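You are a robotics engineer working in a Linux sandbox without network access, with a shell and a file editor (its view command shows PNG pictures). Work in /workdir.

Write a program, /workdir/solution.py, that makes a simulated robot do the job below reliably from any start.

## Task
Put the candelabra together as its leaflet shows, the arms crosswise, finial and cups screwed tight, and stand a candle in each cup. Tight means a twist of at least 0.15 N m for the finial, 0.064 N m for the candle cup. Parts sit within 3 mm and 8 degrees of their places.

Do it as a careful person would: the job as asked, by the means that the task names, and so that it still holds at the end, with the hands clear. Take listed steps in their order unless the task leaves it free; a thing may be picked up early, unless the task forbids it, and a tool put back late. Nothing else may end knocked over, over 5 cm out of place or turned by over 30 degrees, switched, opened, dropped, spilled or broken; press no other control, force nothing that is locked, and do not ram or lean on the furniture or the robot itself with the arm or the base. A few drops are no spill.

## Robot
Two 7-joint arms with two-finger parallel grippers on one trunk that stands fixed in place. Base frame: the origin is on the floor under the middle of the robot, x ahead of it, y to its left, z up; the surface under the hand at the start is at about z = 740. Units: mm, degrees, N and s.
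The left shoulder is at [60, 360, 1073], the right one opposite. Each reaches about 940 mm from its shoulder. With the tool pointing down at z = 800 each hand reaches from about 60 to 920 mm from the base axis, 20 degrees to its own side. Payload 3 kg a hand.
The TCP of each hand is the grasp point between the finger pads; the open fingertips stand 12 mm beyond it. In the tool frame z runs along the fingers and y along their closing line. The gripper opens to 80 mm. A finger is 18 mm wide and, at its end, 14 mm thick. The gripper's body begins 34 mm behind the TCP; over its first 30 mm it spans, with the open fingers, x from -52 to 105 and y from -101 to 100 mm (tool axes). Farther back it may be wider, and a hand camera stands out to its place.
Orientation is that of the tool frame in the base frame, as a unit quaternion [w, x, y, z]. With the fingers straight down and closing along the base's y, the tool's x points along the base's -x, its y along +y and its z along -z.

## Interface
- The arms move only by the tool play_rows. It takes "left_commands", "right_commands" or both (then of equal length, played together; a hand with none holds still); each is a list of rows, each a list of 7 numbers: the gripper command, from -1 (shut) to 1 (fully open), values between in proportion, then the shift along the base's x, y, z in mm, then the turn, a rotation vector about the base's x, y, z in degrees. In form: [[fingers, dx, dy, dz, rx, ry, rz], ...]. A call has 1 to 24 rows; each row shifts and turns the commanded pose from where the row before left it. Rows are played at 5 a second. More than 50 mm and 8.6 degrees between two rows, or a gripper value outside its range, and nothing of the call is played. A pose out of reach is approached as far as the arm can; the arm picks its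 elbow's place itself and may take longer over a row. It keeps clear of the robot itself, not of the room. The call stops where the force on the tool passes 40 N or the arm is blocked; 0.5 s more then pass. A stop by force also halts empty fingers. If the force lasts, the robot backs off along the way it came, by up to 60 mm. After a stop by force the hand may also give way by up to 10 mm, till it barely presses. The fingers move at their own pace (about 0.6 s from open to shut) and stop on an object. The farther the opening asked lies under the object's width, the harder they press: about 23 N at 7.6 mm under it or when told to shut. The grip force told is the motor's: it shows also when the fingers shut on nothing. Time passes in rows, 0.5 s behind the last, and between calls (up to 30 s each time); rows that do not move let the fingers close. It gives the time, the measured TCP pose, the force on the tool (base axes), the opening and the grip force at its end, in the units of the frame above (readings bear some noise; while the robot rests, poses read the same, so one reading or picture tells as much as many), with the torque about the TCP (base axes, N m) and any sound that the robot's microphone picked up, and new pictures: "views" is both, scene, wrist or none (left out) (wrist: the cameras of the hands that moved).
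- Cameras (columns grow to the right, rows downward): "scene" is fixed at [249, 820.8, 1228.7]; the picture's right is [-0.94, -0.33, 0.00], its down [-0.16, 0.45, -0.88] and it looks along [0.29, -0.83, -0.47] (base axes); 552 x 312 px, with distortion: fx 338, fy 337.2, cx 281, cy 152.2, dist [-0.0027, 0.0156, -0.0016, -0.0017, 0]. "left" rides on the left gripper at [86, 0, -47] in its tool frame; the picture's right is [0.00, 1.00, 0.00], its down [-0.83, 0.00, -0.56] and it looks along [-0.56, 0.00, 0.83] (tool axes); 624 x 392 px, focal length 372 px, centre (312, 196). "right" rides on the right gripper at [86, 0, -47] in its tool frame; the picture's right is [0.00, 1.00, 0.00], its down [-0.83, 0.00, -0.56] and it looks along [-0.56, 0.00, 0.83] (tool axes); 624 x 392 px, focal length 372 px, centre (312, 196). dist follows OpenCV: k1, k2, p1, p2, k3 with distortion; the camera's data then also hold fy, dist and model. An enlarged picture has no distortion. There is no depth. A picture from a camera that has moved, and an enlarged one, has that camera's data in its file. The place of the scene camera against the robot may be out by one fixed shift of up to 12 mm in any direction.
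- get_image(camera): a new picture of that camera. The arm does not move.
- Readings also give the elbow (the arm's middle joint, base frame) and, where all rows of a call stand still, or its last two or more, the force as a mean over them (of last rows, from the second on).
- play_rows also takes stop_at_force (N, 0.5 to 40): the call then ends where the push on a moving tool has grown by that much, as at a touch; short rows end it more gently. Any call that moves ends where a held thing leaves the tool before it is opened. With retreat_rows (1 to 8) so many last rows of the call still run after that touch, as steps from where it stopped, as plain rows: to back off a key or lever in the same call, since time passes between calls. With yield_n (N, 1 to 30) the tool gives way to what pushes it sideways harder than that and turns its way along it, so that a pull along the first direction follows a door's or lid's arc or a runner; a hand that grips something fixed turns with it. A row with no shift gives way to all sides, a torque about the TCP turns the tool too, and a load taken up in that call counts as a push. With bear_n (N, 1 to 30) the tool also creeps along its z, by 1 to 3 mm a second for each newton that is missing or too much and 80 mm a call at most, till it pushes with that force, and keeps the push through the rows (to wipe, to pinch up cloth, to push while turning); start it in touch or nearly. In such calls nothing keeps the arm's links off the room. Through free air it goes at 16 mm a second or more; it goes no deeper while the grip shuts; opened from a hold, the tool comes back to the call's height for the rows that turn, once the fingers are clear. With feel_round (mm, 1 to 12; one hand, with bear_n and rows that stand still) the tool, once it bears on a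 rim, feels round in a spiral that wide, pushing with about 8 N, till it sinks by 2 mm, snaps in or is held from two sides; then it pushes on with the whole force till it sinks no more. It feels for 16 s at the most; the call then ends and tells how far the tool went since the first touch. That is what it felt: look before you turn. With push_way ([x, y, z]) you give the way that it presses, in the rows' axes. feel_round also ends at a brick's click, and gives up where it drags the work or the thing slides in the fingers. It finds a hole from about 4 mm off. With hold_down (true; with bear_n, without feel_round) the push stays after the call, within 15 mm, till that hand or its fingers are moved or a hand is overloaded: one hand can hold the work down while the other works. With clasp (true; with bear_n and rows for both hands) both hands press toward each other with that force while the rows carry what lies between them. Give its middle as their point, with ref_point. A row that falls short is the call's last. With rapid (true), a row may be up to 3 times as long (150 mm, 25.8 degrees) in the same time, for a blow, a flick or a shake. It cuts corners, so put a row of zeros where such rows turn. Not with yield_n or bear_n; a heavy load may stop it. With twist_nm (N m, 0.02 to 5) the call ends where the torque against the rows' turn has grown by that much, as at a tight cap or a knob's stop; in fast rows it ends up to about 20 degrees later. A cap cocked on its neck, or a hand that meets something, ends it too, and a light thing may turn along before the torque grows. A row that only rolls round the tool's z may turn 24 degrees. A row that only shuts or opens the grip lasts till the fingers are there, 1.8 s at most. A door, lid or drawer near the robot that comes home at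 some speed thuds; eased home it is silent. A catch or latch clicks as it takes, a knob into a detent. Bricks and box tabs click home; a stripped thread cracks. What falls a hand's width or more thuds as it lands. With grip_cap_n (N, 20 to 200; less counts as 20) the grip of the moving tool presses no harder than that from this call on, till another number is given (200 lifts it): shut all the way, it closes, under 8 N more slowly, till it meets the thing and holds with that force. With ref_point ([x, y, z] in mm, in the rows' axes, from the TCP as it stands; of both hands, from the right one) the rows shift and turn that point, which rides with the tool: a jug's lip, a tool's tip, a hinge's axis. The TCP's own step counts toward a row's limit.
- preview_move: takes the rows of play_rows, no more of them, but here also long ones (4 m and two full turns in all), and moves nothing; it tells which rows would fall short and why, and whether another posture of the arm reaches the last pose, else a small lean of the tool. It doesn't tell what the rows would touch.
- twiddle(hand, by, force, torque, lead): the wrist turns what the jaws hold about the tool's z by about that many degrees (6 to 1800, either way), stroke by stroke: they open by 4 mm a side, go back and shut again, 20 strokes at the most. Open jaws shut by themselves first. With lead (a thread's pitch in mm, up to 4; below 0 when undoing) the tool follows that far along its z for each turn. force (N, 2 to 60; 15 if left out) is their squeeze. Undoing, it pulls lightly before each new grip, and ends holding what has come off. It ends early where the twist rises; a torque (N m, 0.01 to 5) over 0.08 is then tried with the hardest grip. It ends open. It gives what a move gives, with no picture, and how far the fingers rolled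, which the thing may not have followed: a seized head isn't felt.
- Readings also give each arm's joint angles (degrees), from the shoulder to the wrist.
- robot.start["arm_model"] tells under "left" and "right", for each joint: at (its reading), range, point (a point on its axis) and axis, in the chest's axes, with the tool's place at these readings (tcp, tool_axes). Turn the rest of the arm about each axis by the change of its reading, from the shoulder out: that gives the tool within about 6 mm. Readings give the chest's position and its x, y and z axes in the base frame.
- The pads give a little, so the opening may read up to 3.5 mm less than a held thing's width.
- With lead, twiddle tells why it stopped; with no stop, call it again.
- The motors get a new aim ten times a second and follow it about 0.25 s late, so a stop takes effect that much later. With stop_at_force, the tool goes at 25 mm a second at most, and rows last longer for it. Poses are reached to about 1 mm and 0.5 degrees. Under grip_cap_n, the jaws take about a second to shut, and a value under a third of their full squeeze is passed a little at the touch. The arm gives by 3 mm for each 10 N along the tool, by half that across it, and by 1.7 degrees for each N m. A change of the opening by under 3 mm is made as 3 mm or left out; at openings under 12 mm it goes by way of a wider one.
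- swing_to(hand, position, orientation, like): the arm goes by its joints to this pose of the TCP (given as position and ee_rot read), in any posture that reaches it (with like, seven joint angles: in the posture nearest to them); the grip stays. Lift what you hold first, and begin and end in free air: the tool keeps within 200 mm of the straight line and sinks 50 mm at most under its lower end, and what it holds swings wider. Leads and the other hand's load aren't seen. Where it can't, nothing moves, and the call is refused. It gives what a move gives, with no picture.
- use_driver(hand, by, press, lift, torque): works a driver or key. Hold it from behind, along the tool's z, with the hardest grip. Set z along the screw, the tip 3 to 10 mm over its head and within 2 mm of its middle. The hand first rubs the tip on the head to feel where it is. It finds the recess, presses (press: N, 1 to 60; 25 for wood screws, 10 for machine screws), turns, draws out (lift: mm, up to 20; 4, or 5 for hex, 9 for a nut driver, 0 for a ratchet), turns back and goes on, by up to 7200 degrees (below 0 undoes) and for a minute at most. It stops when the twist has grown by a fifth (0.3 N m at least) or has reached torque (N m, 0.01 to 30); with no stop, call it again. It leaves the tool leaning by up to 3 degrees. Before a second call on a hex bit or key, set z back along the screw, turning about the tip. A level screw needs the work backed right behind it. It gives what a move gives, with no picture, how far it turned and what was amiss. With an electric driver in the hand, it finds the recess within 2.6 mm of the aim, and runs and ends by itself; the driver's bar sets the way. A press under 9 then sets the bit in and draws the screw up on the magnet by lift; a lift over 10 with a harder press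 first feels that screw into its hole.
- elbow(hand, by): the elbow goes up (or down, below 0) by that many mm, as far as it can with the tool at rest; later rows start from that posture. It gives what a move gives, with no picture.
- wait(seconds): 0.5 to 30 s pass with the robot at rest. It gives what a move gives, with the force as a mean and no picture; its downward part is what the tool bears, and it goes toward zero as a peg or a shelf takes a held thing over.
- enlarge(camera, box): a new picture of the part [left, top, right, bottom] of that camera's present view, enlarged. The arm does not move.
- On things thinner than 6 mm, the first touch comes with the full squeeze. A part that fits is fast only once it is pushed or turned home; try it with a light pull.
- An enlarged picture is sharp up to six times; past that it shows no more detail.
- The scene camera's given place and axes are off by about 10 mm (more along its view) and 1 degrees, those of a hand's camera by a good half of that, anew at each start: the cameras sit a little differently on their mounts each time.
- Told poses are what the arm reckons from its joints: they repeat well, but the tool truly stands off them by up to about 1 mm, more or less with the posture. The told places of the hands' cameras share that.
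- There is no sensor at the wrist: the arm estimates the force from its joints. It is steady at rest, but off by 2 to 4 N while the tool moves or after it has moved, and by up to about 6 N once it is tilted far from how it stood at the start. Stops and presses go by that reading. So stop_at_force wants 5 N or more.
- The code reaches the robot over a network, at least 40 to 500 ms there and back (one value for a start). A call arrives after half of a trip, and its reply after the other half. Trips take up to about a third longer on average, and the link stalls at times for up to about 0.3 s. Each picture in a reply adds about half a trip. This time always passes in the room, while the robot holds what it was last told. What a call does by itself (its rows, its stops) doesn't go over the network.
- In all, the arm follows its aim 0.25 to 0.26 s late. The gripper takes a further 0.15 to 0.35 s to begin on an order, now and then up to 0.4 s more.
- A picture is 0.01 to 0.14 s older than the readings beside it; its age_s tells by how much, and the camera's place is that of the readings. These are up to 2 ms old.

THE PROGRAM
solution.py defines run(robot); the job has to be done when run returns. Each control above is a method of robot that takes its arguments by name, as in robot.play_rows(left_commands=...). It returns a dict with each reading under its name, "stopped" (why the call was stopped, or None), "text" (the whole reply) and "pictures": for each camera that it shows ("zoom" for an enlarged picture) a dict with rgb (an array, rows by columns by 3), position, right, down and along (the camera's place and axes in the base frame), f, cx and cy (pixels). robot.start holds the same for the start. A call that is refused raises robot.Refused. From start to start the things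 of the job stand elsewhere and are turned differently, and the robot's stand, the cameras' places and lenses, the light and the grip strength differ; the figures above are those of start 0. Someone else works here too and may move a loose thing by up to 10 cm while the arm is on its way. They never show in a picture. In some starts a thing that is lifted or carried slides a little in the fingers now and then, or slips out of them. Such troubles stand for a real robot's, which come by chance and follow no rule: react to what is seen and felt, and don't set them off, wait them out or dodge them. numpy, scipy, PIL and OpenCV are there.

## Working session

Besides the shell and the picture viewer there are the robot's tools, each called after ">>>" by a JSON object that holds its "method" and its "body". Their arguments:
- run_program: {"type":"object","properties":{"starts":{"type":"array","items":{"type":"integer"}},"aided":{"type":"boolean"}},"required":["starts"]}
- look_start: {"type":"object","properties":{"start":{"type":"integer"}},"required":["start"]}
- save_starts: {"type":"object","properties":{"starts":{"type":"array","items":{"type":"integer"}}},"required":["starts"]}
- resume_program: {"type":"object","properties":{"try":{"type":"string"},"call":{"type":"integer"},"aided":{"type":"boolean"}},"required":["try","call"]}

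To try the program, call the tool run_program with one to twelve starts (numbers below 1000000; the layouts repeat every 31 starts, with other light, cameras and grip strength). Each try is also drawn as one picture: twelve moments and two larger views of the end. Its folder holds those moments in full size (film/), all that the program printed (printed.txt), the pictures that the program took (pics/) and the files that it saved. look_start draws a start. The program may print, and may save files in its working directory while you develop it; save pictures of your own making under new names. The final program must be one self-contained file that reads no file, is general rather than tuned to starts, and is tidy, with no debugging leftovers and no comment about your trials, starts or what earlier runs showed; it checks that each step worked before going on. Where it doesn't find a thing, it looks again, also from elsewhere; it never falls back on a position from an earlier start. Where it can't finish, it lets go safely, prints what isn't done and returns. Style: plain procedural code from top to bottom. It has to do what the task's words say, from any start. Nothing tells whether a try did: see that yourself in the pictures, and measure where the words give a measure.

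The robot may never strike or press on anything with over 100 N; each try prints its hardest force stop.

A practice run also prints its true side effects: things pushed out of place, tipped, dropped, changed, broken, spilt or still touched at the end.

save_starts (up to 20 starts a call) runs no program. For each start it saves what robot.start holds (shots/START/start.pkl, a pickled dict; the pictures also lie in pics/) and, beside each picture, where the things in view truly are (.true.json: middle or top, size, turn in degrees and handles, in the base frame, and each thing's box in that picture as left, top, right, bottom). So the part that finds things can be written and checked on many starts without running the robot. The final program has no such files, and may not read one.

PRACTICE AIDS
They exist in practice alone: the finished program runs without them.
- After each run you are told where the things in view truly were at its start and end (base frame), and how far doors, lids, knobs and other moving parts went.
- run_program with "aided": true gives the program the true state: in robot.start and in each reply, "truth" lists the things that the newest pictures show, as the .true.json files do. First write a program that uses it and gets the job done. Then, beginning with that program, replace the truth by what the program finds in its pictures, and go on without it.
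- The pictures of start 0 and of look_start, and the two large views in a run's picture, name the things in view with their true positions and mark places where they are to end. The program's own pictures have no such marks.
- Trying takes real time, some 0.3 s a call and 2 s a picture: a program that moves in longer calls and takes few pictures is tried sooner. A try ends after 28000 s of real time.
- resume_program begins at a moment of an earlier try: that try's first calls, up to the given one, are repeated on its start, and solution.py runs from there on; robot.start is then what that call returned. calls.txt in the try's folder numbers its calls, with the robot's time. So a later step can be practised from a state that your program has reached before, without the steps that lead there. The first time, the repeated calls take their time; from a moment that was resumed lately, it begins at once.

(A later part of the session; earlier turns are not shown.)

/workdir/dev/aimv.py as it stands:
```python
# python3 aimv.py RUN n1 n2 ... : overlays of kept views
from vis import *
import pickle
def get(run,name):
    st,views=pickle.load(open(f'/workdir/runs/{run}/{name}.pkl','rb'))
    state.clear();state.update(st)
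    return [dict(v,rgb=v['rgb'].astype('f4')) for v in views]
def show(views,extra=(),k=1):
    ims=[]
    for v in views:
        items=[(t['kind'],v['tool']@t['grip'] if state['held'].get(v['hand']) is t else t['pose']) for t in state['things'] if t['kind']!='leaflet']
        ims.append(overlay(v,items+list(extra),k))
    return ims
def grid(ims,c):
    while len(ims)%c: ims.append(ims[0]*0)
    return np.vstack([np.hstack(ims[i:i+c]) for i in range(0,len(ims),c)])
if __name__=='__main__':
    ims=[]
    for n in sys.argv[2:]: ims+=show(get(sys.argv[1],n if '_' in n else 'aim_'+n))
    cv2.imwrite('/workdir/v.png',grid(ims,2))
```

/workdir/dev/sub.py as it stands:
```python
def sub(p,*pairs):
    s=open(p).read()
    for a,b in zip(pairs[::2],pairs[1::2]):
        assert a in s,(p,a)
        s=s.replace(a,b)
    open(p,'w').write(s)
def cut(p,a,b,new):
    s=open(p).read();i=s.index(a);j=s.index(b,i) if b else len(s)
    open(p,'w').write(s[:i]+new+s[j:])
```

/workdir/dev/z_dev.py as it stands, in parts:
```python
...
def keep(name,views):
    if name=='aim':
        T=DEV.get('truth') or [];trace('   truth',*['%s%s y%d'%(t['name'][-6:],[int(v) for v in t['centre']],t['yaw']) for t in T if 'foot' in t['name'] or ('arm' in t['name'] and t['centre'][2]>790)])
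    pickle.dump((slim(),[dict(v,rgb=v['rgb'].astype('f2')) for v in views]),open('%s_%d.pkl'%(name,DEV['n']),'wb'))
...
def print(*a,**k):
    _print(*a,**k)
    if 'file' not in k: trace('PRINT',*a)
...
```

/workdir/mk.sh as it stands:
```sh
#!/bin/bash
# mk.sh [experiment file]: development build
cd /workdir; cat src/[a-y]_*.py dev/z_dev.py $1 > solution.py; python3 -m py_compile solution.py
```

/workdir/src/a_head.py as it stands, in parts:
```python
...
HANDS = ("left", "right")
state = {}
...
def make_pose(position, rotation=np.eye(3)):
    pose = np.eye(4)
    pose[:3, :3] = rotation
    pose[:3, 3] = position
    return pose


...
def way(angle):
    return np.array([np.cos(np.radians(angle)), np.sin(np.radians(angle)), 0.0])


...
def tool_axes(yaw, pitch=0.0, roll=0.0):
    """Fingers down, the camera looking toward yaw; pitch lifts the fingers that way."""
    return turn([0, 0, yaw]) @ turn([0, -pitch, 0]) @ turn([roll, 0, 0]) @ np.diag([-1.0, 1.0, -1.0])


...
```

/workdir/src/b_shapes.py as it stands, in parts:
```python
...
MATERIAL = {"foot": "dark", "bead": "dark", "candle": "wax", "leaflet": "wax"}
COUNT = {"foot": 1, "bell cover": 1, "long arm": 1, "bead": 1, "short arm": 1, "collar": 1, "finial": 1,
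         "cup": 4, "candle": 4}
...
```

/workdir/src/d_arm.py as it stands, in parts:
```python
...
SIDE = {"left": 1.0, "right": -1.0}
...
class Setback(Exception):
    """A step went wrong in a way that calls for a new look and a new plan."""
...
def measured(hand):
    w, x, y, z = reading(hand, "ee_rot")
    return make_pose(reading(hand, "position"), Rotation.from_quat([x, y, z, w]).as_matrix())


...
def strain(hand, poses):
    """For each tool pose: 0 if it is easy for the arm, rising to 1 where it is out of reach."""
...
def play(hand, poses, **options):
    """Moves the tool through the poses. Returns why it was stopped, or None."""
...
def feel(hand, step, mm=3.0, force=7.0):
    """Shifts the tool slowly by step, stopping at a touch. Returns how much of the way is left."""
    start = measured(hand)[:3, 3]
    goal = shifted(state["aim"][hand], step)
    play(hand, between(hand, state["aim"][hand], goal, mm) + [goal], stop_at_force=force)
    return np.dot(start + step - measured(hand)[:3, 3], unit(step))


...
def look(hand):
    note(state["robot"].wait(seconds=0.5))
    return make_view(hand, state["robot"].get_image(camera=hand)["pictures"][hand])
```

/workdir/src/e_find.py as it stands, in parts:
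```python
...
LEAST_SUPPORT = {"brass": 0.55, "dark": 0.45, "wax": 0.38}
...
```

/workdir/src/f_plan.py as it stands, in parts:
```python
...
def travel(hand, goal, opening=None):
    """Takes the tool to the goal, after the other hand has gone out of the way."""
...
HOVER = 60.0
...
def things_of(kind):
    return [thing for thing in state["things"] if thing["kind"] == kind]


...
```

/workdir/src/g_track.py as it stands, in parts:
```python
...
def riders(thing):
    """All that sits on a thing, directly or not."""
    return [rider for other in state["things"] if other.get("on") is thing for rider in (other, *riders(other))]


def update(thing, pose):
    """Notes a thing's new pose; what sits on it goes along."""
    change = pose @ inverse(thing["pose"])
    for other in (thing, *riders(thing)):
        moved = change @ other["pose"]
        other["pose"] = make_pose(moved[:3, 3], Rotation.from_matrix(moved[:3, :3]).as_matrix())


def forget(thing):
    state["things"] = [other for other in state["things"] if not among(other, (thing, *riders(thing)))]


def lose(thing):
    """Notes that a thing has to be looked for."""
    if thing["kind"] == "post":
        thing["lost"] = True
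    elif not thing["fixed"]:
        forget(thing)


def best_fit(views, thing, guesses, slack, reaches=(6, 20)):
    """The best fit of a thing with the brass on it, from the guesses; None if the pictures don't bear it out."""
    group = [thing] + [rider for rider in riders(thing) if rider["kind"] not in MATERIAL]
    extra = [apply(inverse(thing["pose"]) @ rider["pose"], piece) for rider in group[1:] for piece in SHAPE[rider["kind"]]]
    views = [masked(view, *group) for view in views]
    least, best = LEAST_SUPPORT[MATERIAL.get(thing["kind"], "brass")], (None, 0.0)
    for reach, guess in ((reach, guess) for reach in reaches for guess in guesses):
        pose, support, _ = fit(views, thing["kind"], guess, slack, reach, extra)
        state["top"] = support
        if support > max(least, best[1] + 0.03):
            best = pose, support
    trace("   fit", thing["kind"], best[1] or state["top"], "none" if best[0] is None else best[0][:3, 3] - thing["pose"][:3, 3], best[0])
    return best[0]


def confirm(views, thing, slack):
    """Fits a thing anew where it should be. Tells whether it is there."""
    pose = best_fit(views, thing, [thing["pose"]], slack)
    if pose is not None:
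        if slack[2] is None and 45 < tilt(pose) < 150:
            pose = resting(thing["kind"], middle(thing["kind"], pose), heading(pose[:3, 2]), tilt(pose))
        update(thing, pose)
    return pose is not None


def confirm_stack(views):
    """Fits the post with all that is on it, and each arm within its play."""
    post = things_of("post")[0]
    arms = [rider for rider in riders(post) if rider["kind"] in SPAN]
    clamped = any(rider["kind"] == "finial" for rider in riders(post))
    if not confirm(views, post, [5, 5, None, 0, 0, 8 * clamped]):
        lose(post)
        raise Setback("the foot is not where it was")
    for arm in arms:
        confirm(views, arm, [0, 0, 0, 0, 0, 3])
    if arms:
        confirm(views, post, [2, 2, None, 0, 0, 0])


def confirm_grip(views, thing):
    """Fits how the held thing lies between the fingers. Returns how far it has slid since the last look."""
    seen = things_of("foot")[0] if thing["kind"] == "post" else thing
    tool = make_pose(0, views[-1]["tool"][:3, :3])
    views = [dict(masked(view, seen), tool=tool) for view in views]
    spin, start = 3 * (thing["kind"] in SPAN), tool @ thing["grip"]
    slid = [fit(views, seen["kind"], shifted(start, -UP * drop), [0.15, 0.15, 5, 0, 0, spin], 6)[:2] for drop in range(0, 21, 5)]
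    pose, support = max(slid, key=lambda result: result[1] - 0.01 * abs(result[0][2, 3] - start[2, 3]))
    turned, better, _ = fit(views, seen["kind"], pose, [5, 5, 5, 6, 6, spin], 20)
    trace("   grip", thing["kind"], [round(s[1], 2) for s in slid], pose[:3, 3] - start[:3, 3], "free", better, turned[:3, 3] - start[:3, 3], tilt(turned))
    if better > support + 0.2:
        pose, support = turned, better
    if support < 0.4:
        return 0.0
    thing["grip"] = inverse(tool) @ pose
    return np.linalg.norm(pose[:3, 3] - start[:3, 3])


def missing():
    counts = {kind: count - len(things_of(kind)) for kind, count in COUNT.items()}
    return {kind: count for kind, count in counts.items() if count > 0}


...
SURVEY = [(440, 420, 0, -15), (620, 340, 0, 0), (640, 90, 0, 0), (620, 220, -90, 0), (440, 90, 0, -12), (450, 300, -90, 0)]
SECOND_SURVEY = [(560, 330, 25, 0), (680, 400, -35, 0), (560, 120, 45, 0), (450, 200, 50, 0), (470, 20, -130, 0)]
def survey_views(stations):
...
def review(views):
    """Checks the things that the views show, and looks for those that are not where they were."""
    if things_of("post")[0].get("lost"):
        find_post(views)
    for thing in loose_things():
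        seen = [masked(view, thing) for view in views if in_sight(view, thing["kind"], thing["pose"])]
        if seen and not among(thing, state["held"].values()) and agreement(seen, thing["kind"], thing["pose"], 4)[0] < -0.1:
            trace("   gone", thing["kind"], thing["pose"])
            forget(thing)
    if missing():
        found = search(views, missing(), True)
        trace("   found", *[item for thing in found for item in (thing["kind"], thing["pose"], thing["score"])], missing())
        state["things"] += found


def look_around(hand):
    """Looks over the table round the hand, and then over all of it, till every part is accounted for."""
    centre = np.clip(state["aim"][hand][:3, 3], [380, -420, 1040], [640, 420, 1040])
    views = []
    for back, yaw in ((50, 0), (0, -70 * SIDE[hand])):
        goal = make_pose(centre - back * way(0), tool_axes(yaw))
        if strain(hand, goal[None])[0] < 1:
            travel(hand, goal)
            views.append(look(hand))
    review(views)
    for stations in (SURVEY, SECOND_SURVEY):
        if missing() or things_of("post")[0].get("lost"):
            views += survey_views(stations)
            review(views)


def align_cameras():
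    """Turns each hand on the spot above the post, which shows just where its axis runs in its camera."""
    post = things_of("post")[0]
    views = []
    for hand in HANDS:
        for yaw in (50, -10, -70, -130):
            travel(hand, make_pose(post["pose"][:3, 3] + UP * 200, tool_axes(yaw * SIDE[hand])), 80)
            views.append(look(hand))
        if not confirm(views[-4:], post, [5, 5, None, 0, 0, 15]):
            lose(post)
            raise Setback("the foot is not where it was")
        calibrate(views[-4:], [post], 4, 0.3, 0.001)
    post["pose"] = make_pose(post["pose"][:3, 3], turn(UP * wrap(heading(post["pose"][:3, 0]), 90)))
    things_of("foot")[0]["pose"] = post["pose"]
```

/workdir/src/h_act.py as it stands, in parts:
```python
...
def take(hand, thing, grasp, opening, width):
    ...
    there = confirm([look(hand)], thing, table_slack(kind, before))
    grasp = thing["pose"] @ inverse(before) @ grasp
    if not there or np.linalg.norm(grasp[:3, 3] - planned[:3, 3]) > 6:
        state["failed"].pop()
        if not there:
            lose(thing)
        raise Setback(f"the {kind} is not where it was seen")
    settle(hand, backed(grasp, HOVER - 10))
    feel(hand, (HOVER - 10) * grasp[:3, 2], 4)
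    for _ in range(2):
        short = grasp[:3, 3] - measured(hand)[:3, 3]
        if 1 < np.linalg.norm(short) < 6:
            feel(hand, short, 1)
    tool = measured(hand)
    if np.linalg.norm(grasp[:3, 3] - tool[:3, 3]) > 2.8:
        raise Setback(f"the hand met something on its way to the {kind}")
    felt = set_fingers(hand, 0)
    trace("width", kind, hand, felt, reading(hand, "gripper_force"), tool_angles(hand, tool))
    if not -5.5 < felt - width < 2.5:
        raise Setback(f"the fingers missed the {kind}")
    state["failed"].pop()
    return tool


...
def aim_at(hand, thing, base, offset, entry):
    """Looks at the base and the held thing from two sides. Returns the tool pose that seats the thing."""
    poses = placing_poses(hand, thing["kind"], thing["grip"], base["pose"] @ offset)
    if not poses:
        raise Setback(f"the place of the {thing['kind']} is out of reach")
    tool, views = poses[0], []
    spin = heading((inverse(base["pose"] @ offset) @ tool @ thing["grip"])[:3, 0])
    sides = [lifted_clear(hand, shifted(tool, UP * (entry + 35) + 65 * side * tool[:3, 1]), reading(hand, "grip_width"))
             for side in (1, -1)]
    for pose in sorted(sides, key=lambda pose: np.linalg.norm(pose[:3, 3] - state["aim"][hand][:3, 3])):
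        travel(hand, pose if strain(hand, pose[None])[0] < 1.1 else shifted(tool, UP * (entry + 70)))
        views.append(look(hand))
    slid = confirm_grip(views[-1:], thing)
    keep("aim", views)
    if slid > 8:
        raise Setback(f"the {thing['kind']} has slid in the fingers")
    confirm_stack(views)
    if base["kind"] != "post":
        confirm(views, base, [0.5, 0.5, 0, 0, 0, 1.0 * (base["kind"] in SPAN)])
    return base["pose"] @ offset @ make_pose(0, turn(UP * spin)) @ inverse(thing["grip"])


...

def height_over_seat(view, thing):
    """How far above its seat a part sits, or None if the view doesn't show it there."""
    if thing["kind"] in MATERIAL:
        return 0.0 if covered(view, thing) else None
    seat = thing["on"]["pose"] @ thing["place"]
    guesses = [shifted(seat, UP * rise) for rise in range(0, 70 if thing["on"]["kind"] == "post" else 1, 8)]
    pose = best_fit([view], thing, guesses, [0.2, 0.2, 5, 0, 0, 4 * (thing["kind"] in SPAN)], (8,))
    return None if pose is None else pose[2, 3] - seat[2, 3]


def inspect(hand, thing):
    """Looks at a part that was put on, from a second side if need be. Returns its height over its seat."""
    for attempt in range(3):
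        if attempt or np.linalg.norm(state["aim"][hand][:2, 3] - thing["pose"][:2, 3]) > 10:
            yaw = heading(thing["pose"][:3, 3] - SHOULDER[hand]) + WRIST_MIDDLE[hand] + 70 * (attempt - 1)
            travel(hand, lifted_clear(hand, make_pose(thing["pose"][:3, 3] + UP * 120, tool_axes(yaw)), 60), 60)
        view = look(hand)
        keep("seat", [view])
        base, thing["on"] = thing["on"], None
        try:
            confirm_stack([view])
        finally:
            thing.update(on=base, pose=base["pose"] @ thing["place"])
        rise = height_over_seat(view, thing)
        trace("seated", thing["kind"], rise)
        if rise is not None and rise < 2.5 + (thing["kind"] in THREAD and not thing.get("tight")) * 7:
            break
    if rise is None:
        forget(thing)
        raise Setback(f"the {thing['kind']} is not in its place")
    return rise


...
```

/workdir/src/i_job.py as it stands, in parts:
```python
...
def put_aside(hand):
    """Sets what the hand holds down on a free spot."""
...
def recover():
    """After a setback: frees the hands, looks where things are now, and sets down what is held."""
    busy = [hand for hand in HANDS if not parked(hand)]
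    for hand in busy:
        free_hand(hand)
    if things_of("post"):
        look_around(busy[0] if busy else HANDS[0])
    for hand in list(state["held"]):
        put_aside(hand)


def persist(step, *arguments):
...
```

View /workdir/v.png

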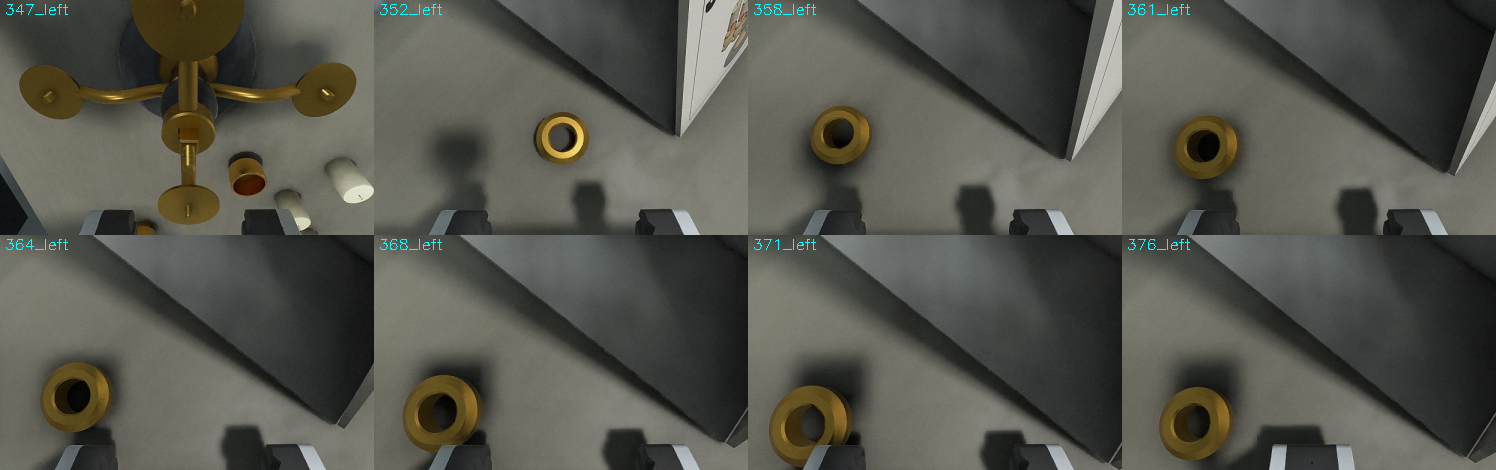

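```bash
cd /workdir/dev; grep -l "too high" ../runs/*/log.txt; python3 - <<'E'
from sub import *
H='/workdir/src/h_act.py';G='/workdir/src/g_track.py';I='/workdir/src/i_job.py';E_='/workdir/src/e_find.py'
sub(H,'''    feel(hand, (HOVER - 10) * grasp[:3, 2], 4)
    for _ in range(2):
        short = grasp[:3, 3] - measured(hand)[:3, 3]
        if 1 < np.linalg.norm(short) < 6:
            feel(hand, short, 1)
    tool = measured(hand)
    if np.linalg.norm(grasp[:3, 3] - tool[:3, 3]) > 2.8:
        raise Setback(f"the hand met something on its way to the {kind}")
''','''    if feel(hand, (HOVER - 10) * grasp[:3, 2], 4) > 2.5:
        raise Setback(f"the hand met something on its way to the {kind}")
    tool = measured(hand)
''',
'''    if slid > 8:
        raise Setback''','''    if slid > 8 and thing.get("regrips", 0) < 2:
        thing["regrips"] = thing.get("regrips", 0) + 1
        raise Setback''',
'''    if rise is None:
        forget(thing)
        raise''','''    thing["doubtful"] = rise is None
    if rise is None:
        raise''')
sub(G,'''def best_fit(views, thing, guesses, slack, reaches=(6, 20)):''','''def best_fit(views, thing, guesses, slack, reaches=(6, 20), least=None):''',
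'''    least, best = LEAST_SUPPORT[MATERIAL.get(thing["kind"], "brass")], (None, 0.0)''','''    least, best = least or LEAST_SUPPORT[MATERIAL.get(thing["kind"], "brass")], (None, 0.0)''',
'''def confirm(views, thing, slack):''','''def confirm(views, thing, slack, least=None):''',
'''    pose = best_fit(views, thing, [thing["pose"]], slack)''','''    pose = best_fit(views, thing, [thing["pose"]], slack, least=least)''',
'''    """Fits the post with all that is on it, and each arm within its play."""''','''    """Fits the post with all that is on it, and each arm within its play. A single view tells little of depth."""''',
'''    if not confirm(views, post, [5, 5, None, 0, 0, 8 * clamped]):''','''    slack = 5.0 if len(views) > 1 else 0.15
    if not confirm(views, post, [slack, slack, None, 0, 0, 8 * clamped], 0.35):''',
'''        confirm(views, arm, [0, 0, 0, 0, 0, 3])
    if arms:
        confirm(views, post, [2, 2, None, 0, 0, 0])''','''        confirm(views, arm, [0, 0, 0, 0, 0, 3], 0.45)
    if arms:
        confirm(views, post, [slack, slack, None, 0, 0, 0], 0.35)''',
'''Returns how far it has slid since the last look."""''','''Returns how far it has slid; no fit counts as far."""''',
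'''    if support < 0.4:
        return 0.0''','''    if support < 0.4:
        return np.inf''',
'''count - len(things_of(kind)) for kind''','''count - sum(not thing.get("doubtful") for thing in things_of(kind)) for kind''',
'''        state["things"] += found


''','''        state["things"] += found
        for thing in state["things"]:
            if thing.get("doubtful") and len(things_of(thing["kind"])) > COUNT[thing["kind"]]:
                forget(thing)


''')
cut(G,'def look_around','def align_cameras','''def look_near(hand):
    """Looks over the table round the hand."""
    centre = np.clip(state["aim"][hand][:3, 3], [380, -420, 1020], [640, 420, 1020])
    views = []
    for back, yaw in ((50, 0), (0, -70 * SIDE[hand])):
        goal = make_pose(centre - back * way(0), tool_axes(yaw))
        if strain(hand, goal[None])[0] < 1:
            travel(hand, goal)
            views.append(look(hand))
    review(views)


def look_everywhere():
    """Looks over the whole table till every part is accounted for."""
    views = []
    for stations in (SURVEY, SECOND_SURVEY):
        if missing() or things_of("post")[0].get("lost"):
            views += survey_views(stations)
            review(views)


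''')
sub(I,'''    if things_of("post"):
        look_around(busy[0] if busy else HANDS[0])
    for hand in list(state["held"]):
        put_aside(hand)
''','''    if things_of("post"):
        look_near(busy[0] if busy else HANDS[0])
        for hand in list(state["held"]):
            put_aside(hand)
        look_everywhere()
''')
E
cat > ff2.py <<'E'
from aimv import *
import vis,re
L=[]
vis.__dict__['trace']=lambda *a:L.append(a)
out=[]
for f in sorted(glob.glob('/workdir/runs/026_*/seat_*.pkl')+glob.glob('/workdir/runs/026_*/aim_*.pkl'))[int(sys.argv[1])::2]:
    run,name=f.split('/')[-2],f.split('/')[-1][:-4]
    V=get(run,name);post=things_of('post')[0];p0=post['pose'].copy();L.clear();t=None
    if name[0]=='s':
        t=[x for x in state['things'] if x.get('on') and x['kind']!='foot' and not x.get('done')]
        t=t[0] if t else None
        if t: base,t['on']=t['on'],None
    try: confirm_stack(V);ok=True
    except Setback: ok=False
    r='-'
    if t: t.update(on=base,pose=base['pose']@t['place']);r=height_over_seat(V[0],t)
    d=np.linalg.norm(post['pose'][:2,3]-p0[:2,3]);s=L[0][2]
    if not ok or d>2 or s<0.55 or r is None or (r!='-' and abs(r)>1.5): print(run[4:],name,len(riders(post)),ok,round(s,2),(post['pose'][:2,3]-p0[:2,3]).round(1),t and t['kind'],r if r in('-',None) else round(r,1))
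E
(python3 ff2.py 0 > a.txt 2>&1 & python3 ff2.py 1 > b.txt 2>&1; wait); sort a.txt b.txt
```

```text
start32 seat_242 3 False 0.04 [0. 0.] long arm None
start38 aim_820 13 True 0.55 [-0.5  0.1] None -
start38 seat_570 8 True 0.39 [0.3 0.1] cup -1.4
start38 seat_688 10 False 0.12 [0. 0.] cup 1.1
start40 aim_219 3 True 0.52 [-0.8 -0.3] None -
start42 aim_224 4 True 0.45 [-0.   0.1] None -
start43 seat_167 2 True 0.98 [0.1 0. ] bell cover None
start43 seat_170 2 False 0.0 [0. 0.] bell cover None
start57 aim_675 11 True 0.51 [1.1 1.3] None -
start57 aim_790 13 True 0.53 [0.2 0.5] None -
start57 seat_457 8 False 0.09 [0. 0.] cup -2.6
start57 seat_516 9 True 0.38 [-0.3 -0.1] cup -1.3
start57 seat_574 10 False 0.11 [0. 0.] cup None
```

```bash
cd /workdir/dev; python3 - <<'E'
from sub import *
H='/workdir/src/h_act.py';G='/workdir/src/g_track.py'
sub(G,'''    slack = 5.0 if len(views) > 1 else 0.15
    if not confirm(views, post, [slack, slack, None, 0, 0, 8 * clamped], 0.35):
        lose(post)
        raise Setback("the foot is not where it was")
''','''    for slack, least in ((0.15, 0.6), (5.0, 0.35))[len(views) > 1:]:
        if confirm(views, post, [slack, slack, None, 0, 0, 8 * clamped], least):
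            break
    else:
        lose(post)
        raise Setback("the foot is not where it was")
''')
sub(H,'''    for attempt in range(3):
        if attempt or np''','''    views = []
    for attempt in range(3):
        if attempt or np''','''        view = look(hand)
        keep("seat", [view])
''','''        views.append(look(hand))
        keep("seat", views)
''','''            confirm_stack([view])
''','''            confirm_stack(views)
''','''height_over_seat(view, thing)
        trace''','''height_over_seat(views[-1], thing)
        trace''')
E
sed -i "s/s=L\[0\]\[2\]/s=max(a[2] for a in L if a[1]=='post')/" ff2.py
(python3 ff2.py 0 > a.txt 2>&1 & python3 ff2.py 1 > b.txt 2>&1; wait); sort a.txt b.txt; grep -E "^#(2[23][0-9]|24[0-9]) " ../runs/026_start32/log.txt | grep -v elbow| cut -c1-130 | tail -22
```

```text
start32 seat_242 3 True 0.96 [-0.2 -2.2] long arm 0.3
start38 seat_688 10 True 0.92 [-3.8  1.9] cup -0.3
start42 aim_224 4 True 0.46 [-0.   0.1] None -
start43 seat_167 2 True 0.98 [0.1 0. ] bell cover None
start43 seat_170 2 True 0.95 [16.2 -4.9] bell cover None
start57 aim_675 11 True 0.51 [1.1 1.3] None -
start57 seat_457 8 True 0.8 [1.5 3.1] cup -1.4
start57 seat_574 10 True 0.69 [-8.7 -1.2] cup -1.7
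#222 t338    reply ["stopped in row 4 (left hand): the force on the tool changed by as much as was asked; the commanded pose now l
#222 t339 put on long arm [-1.3, 0.0] left 30.59 above seat 74.64 [1.3, 0.9, 0.7]
#227 t343    reply ["stopped in row 10 (left hand): the force on the tool changed by as much as was asked; the commanded pose now 
#227 t346 put on long arm [1.3, 0.0] left 19.49 above seat 63.54 [3.4, 0.1, -1.8]
#232 t350    reply ["stopped in row 11 (left hand): the force on the tool changed by as much as was asked; the commanded pose now 
#232 t353 put on long arm [-0.6, 1.1] left 5.49 above seat 49.54 [0.6, -0.1, -1.1]
#237 t359 put on long arm [-0.6, -1.1] left -0.21 above seat 43.84 [-4.5, 0.6, 3.1]
#242 t364    fit post 0.94 [-0.2, -2.2, 0.0] <520.5,-63.4,740.0 y4.2 t0.0>
#242 t364    fit long arm 0.97 [0.1, -0.4, 0.3] <520.6,-63.8,796.3 y4.1 t0.0>
#242 t364 seated long arm 0.26
#242 t364 CHECKPOINT long arm
#242 t364   truth a foot[520, -64] y-87 t0 z740.0  cover[521, -64] y-19 t0 z760.0 ng arm[521, -64] y4 t0 z796.0
#247 t372    fit bead 0.68 [0.7, -0.2, 0.0] <748.9,428.6,740.0 y0.0 t0.0>
```

```bash
cd /workdir/dev; for r in 32 38 40 57; do echo == $r; grep -E "snug|twiddle|screw " ../runs/026_start$r/log.txt | awk '/screw/{printf "\n%s %s: ",$4,$5} /twiddle/{printf "[tw %d] ",$4} /snug/{printf "%s ",$5}'; echo; done
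```

```text
== 32

finial left: [tw 2172] 0.22 0.18 0.16 0.20 0.13 0.25 0.27 0.30 
cup right: [tw 1062] 0.14 0.09 0.56 
cup right: [tw 1064] 0.11 0.19 0.39 
cup right: [tw 1064] 0.12 0.20 0.43 
cup right: [tw 1064] 0.06 0.06 0.39 
== 38

finial right: [tw 2160] 0.26 0.34 
cup right: [tw 1072] 0.13 0.14 0.10 0.14 0.33 
cup left: [tw 1064] 0.03 -0.09 0.21 
cup right: [tw 1064] 0.19 0.12 0.13 0.05 0.17 0.08 0.48 
cup right: [tw 1071] 0.38 
== 40

finial left: [tw 2172] 0.35 
cup left: [tw 1043] 0.20 0.17 0.09 0.51 
cup right: [tw 1064] 0.08 0.36 
cup right: [tw 1063] 0.05 0.42 
cup right: [tw 1064] 0.07 0.06 0.37 
== 57

finial left: [tw 2171] 0.09 0.01 0.07 0.04 0.01 0.05 0.15 0.23 0.18 0.13 0.22 0.26 0.22 0.23 0.29 
cup right: [tw 1064] 0.14 0.18 0.13 0.42 
cup right: [tw 1064] 0.10 0.15 0.19 0.08 0.07 0.58 
cup right: [tw 1084] 0.10 0.09 0.08 0.03 -0.04 0.01 0.32 
cup left: [tw 1063] 0.13 0.12 0.13 0.37 
```

```bash
cd /workdir; ./mk.sh; cd dev; (python3 t7.py $(seq 0 15) > a.txt 2>&1 & python3 t7.py $(seq 16 30) > b.txt 2>&1; wait); cat a.txt b.txt | sed -E 's/\(-0>-0\)//g; s/ w1[0-9]+//g; s/ w310//' | cut -c1-200
```

```text
0 [ 490. -120.] 0 post | drag long arm left 0 [-17.  30.   0.] long(15>15) coll(-45>-45) finil[614. 276.]76 fini(30>-60) 9
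1 [520. -60.] 0 post | drag long arm left 0 [ 0. 35.  0.] long(-30>-30) finil[609. 238.]64 fini(30>-60) 8
2 [490. 120.] 0 shor post | finil[615. 299.]3 fini(30>-60) 18
3 [580. -90.] 0 post | fini(30>-60) 7
4 [520.  30.] 0 long post | finil[464. 182.]48 fini(30>-60) 9
5 [550.  60.] 0 post | fini(30>-60) 6
6 [490. 120.] 0 coll post(45>45) | finir[665.  20.]-53 fini(30>-60) 11
7 [550.   0.] 0 cup cup post | long(-30>-30) fini(-52>38) 16
8 [580. -90.] 0 cup cand post | bead(15>15) finil[596. 104.]-10 fini(30>-60) 14
9 [ 550. -120.] 0 cup post | finil[680. 175.]91 fini(30>-60) cup(-15>-15) cup(15>15) 11
10 [613. -17.] -24 | tight long arm 5 finil[702. 395.]94 fini(30>-60) cup(15>15) 7
11 [610.  30.] 0 bead post | fini(-52>38) cand(30>30) cand(-15>-15) 17
12 [550. -60.] 0 cup post | drag short arm left -0 [-52.  30.   0.] shor(15>15) fini(30>-60) cand(-38>-38) 14
13 [610.  30.] 0 post | bead(15>15) shor(-15>-15) fini(30>-60) cup(30>30) 8
14 [486. -19.] -15 cup | fini(30>-60) 13
15 [610. -30.] 0 coll post | fini(30>-60) 7
16 [610. -30.] 0 post | finil[562. 395.]95 fini(-52>38) cup(15>15) cand(15>15) 16
17 [610. -30.] 0 coll post | tight long arm 7 finil[596. 286.]-13 fini(30>-60) cup(-15>-15) 12
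18 [490.  30.] 0 post(15>15) | finil[570. 237.]66 fini(30>-60) cand(30>30) 7
19 [490. -60.] 0 cup post | bead(15>15) fini(30>-60) cup(15>15) 11
20 [610. -30.] 0 cup post | bell(30>30) bead(-15>-15) finil[443. 138.]-47 fini(30>-60) cand(15>15) 12
21 [580. -90.] 0 coll post | bead(15>15) fini(30>-60) cup(-45>-45) cand(30>30) cand(-45>-45) 13
22 [490. -30.] 0 cup post | bead(30>30) tight short arm 7 finil[635. 203.]-6 fini(30>-60) 10
23 [580. -60.] 0 post | finil[723. 356.]98 fini(30>-60) cup(30>30) 7
24 [ 490. -120.] 0 cup post | bead(15>15) finir[663.  -2.]-46 fini(30>-60) 11
25 [580. -90.] 0 cup post | long(-30>-30) finil[421. 164.]40 fini(30>-60) cand(15>15) 12
26 [610. -30.] 0 cup cand post | finil[705. 340.]53 fini(30>-60) cup(30>30) cand(45>45) 12
27 [610. -30.] 0 shor cup post | tight short arm 5 finil[680. 155.]90 fini(30>-60) cup(15>15) 9
28 [580. -60.] 0 post | fini(30>-60) cup(30>30) 13
29 [490. -60.] 0 cup post | finil[711.  57.]68 fini(30>-60) 9
30 [ 490. -120.] 0 cup post | coll(-45>-45) fini(30>-60) 12
```

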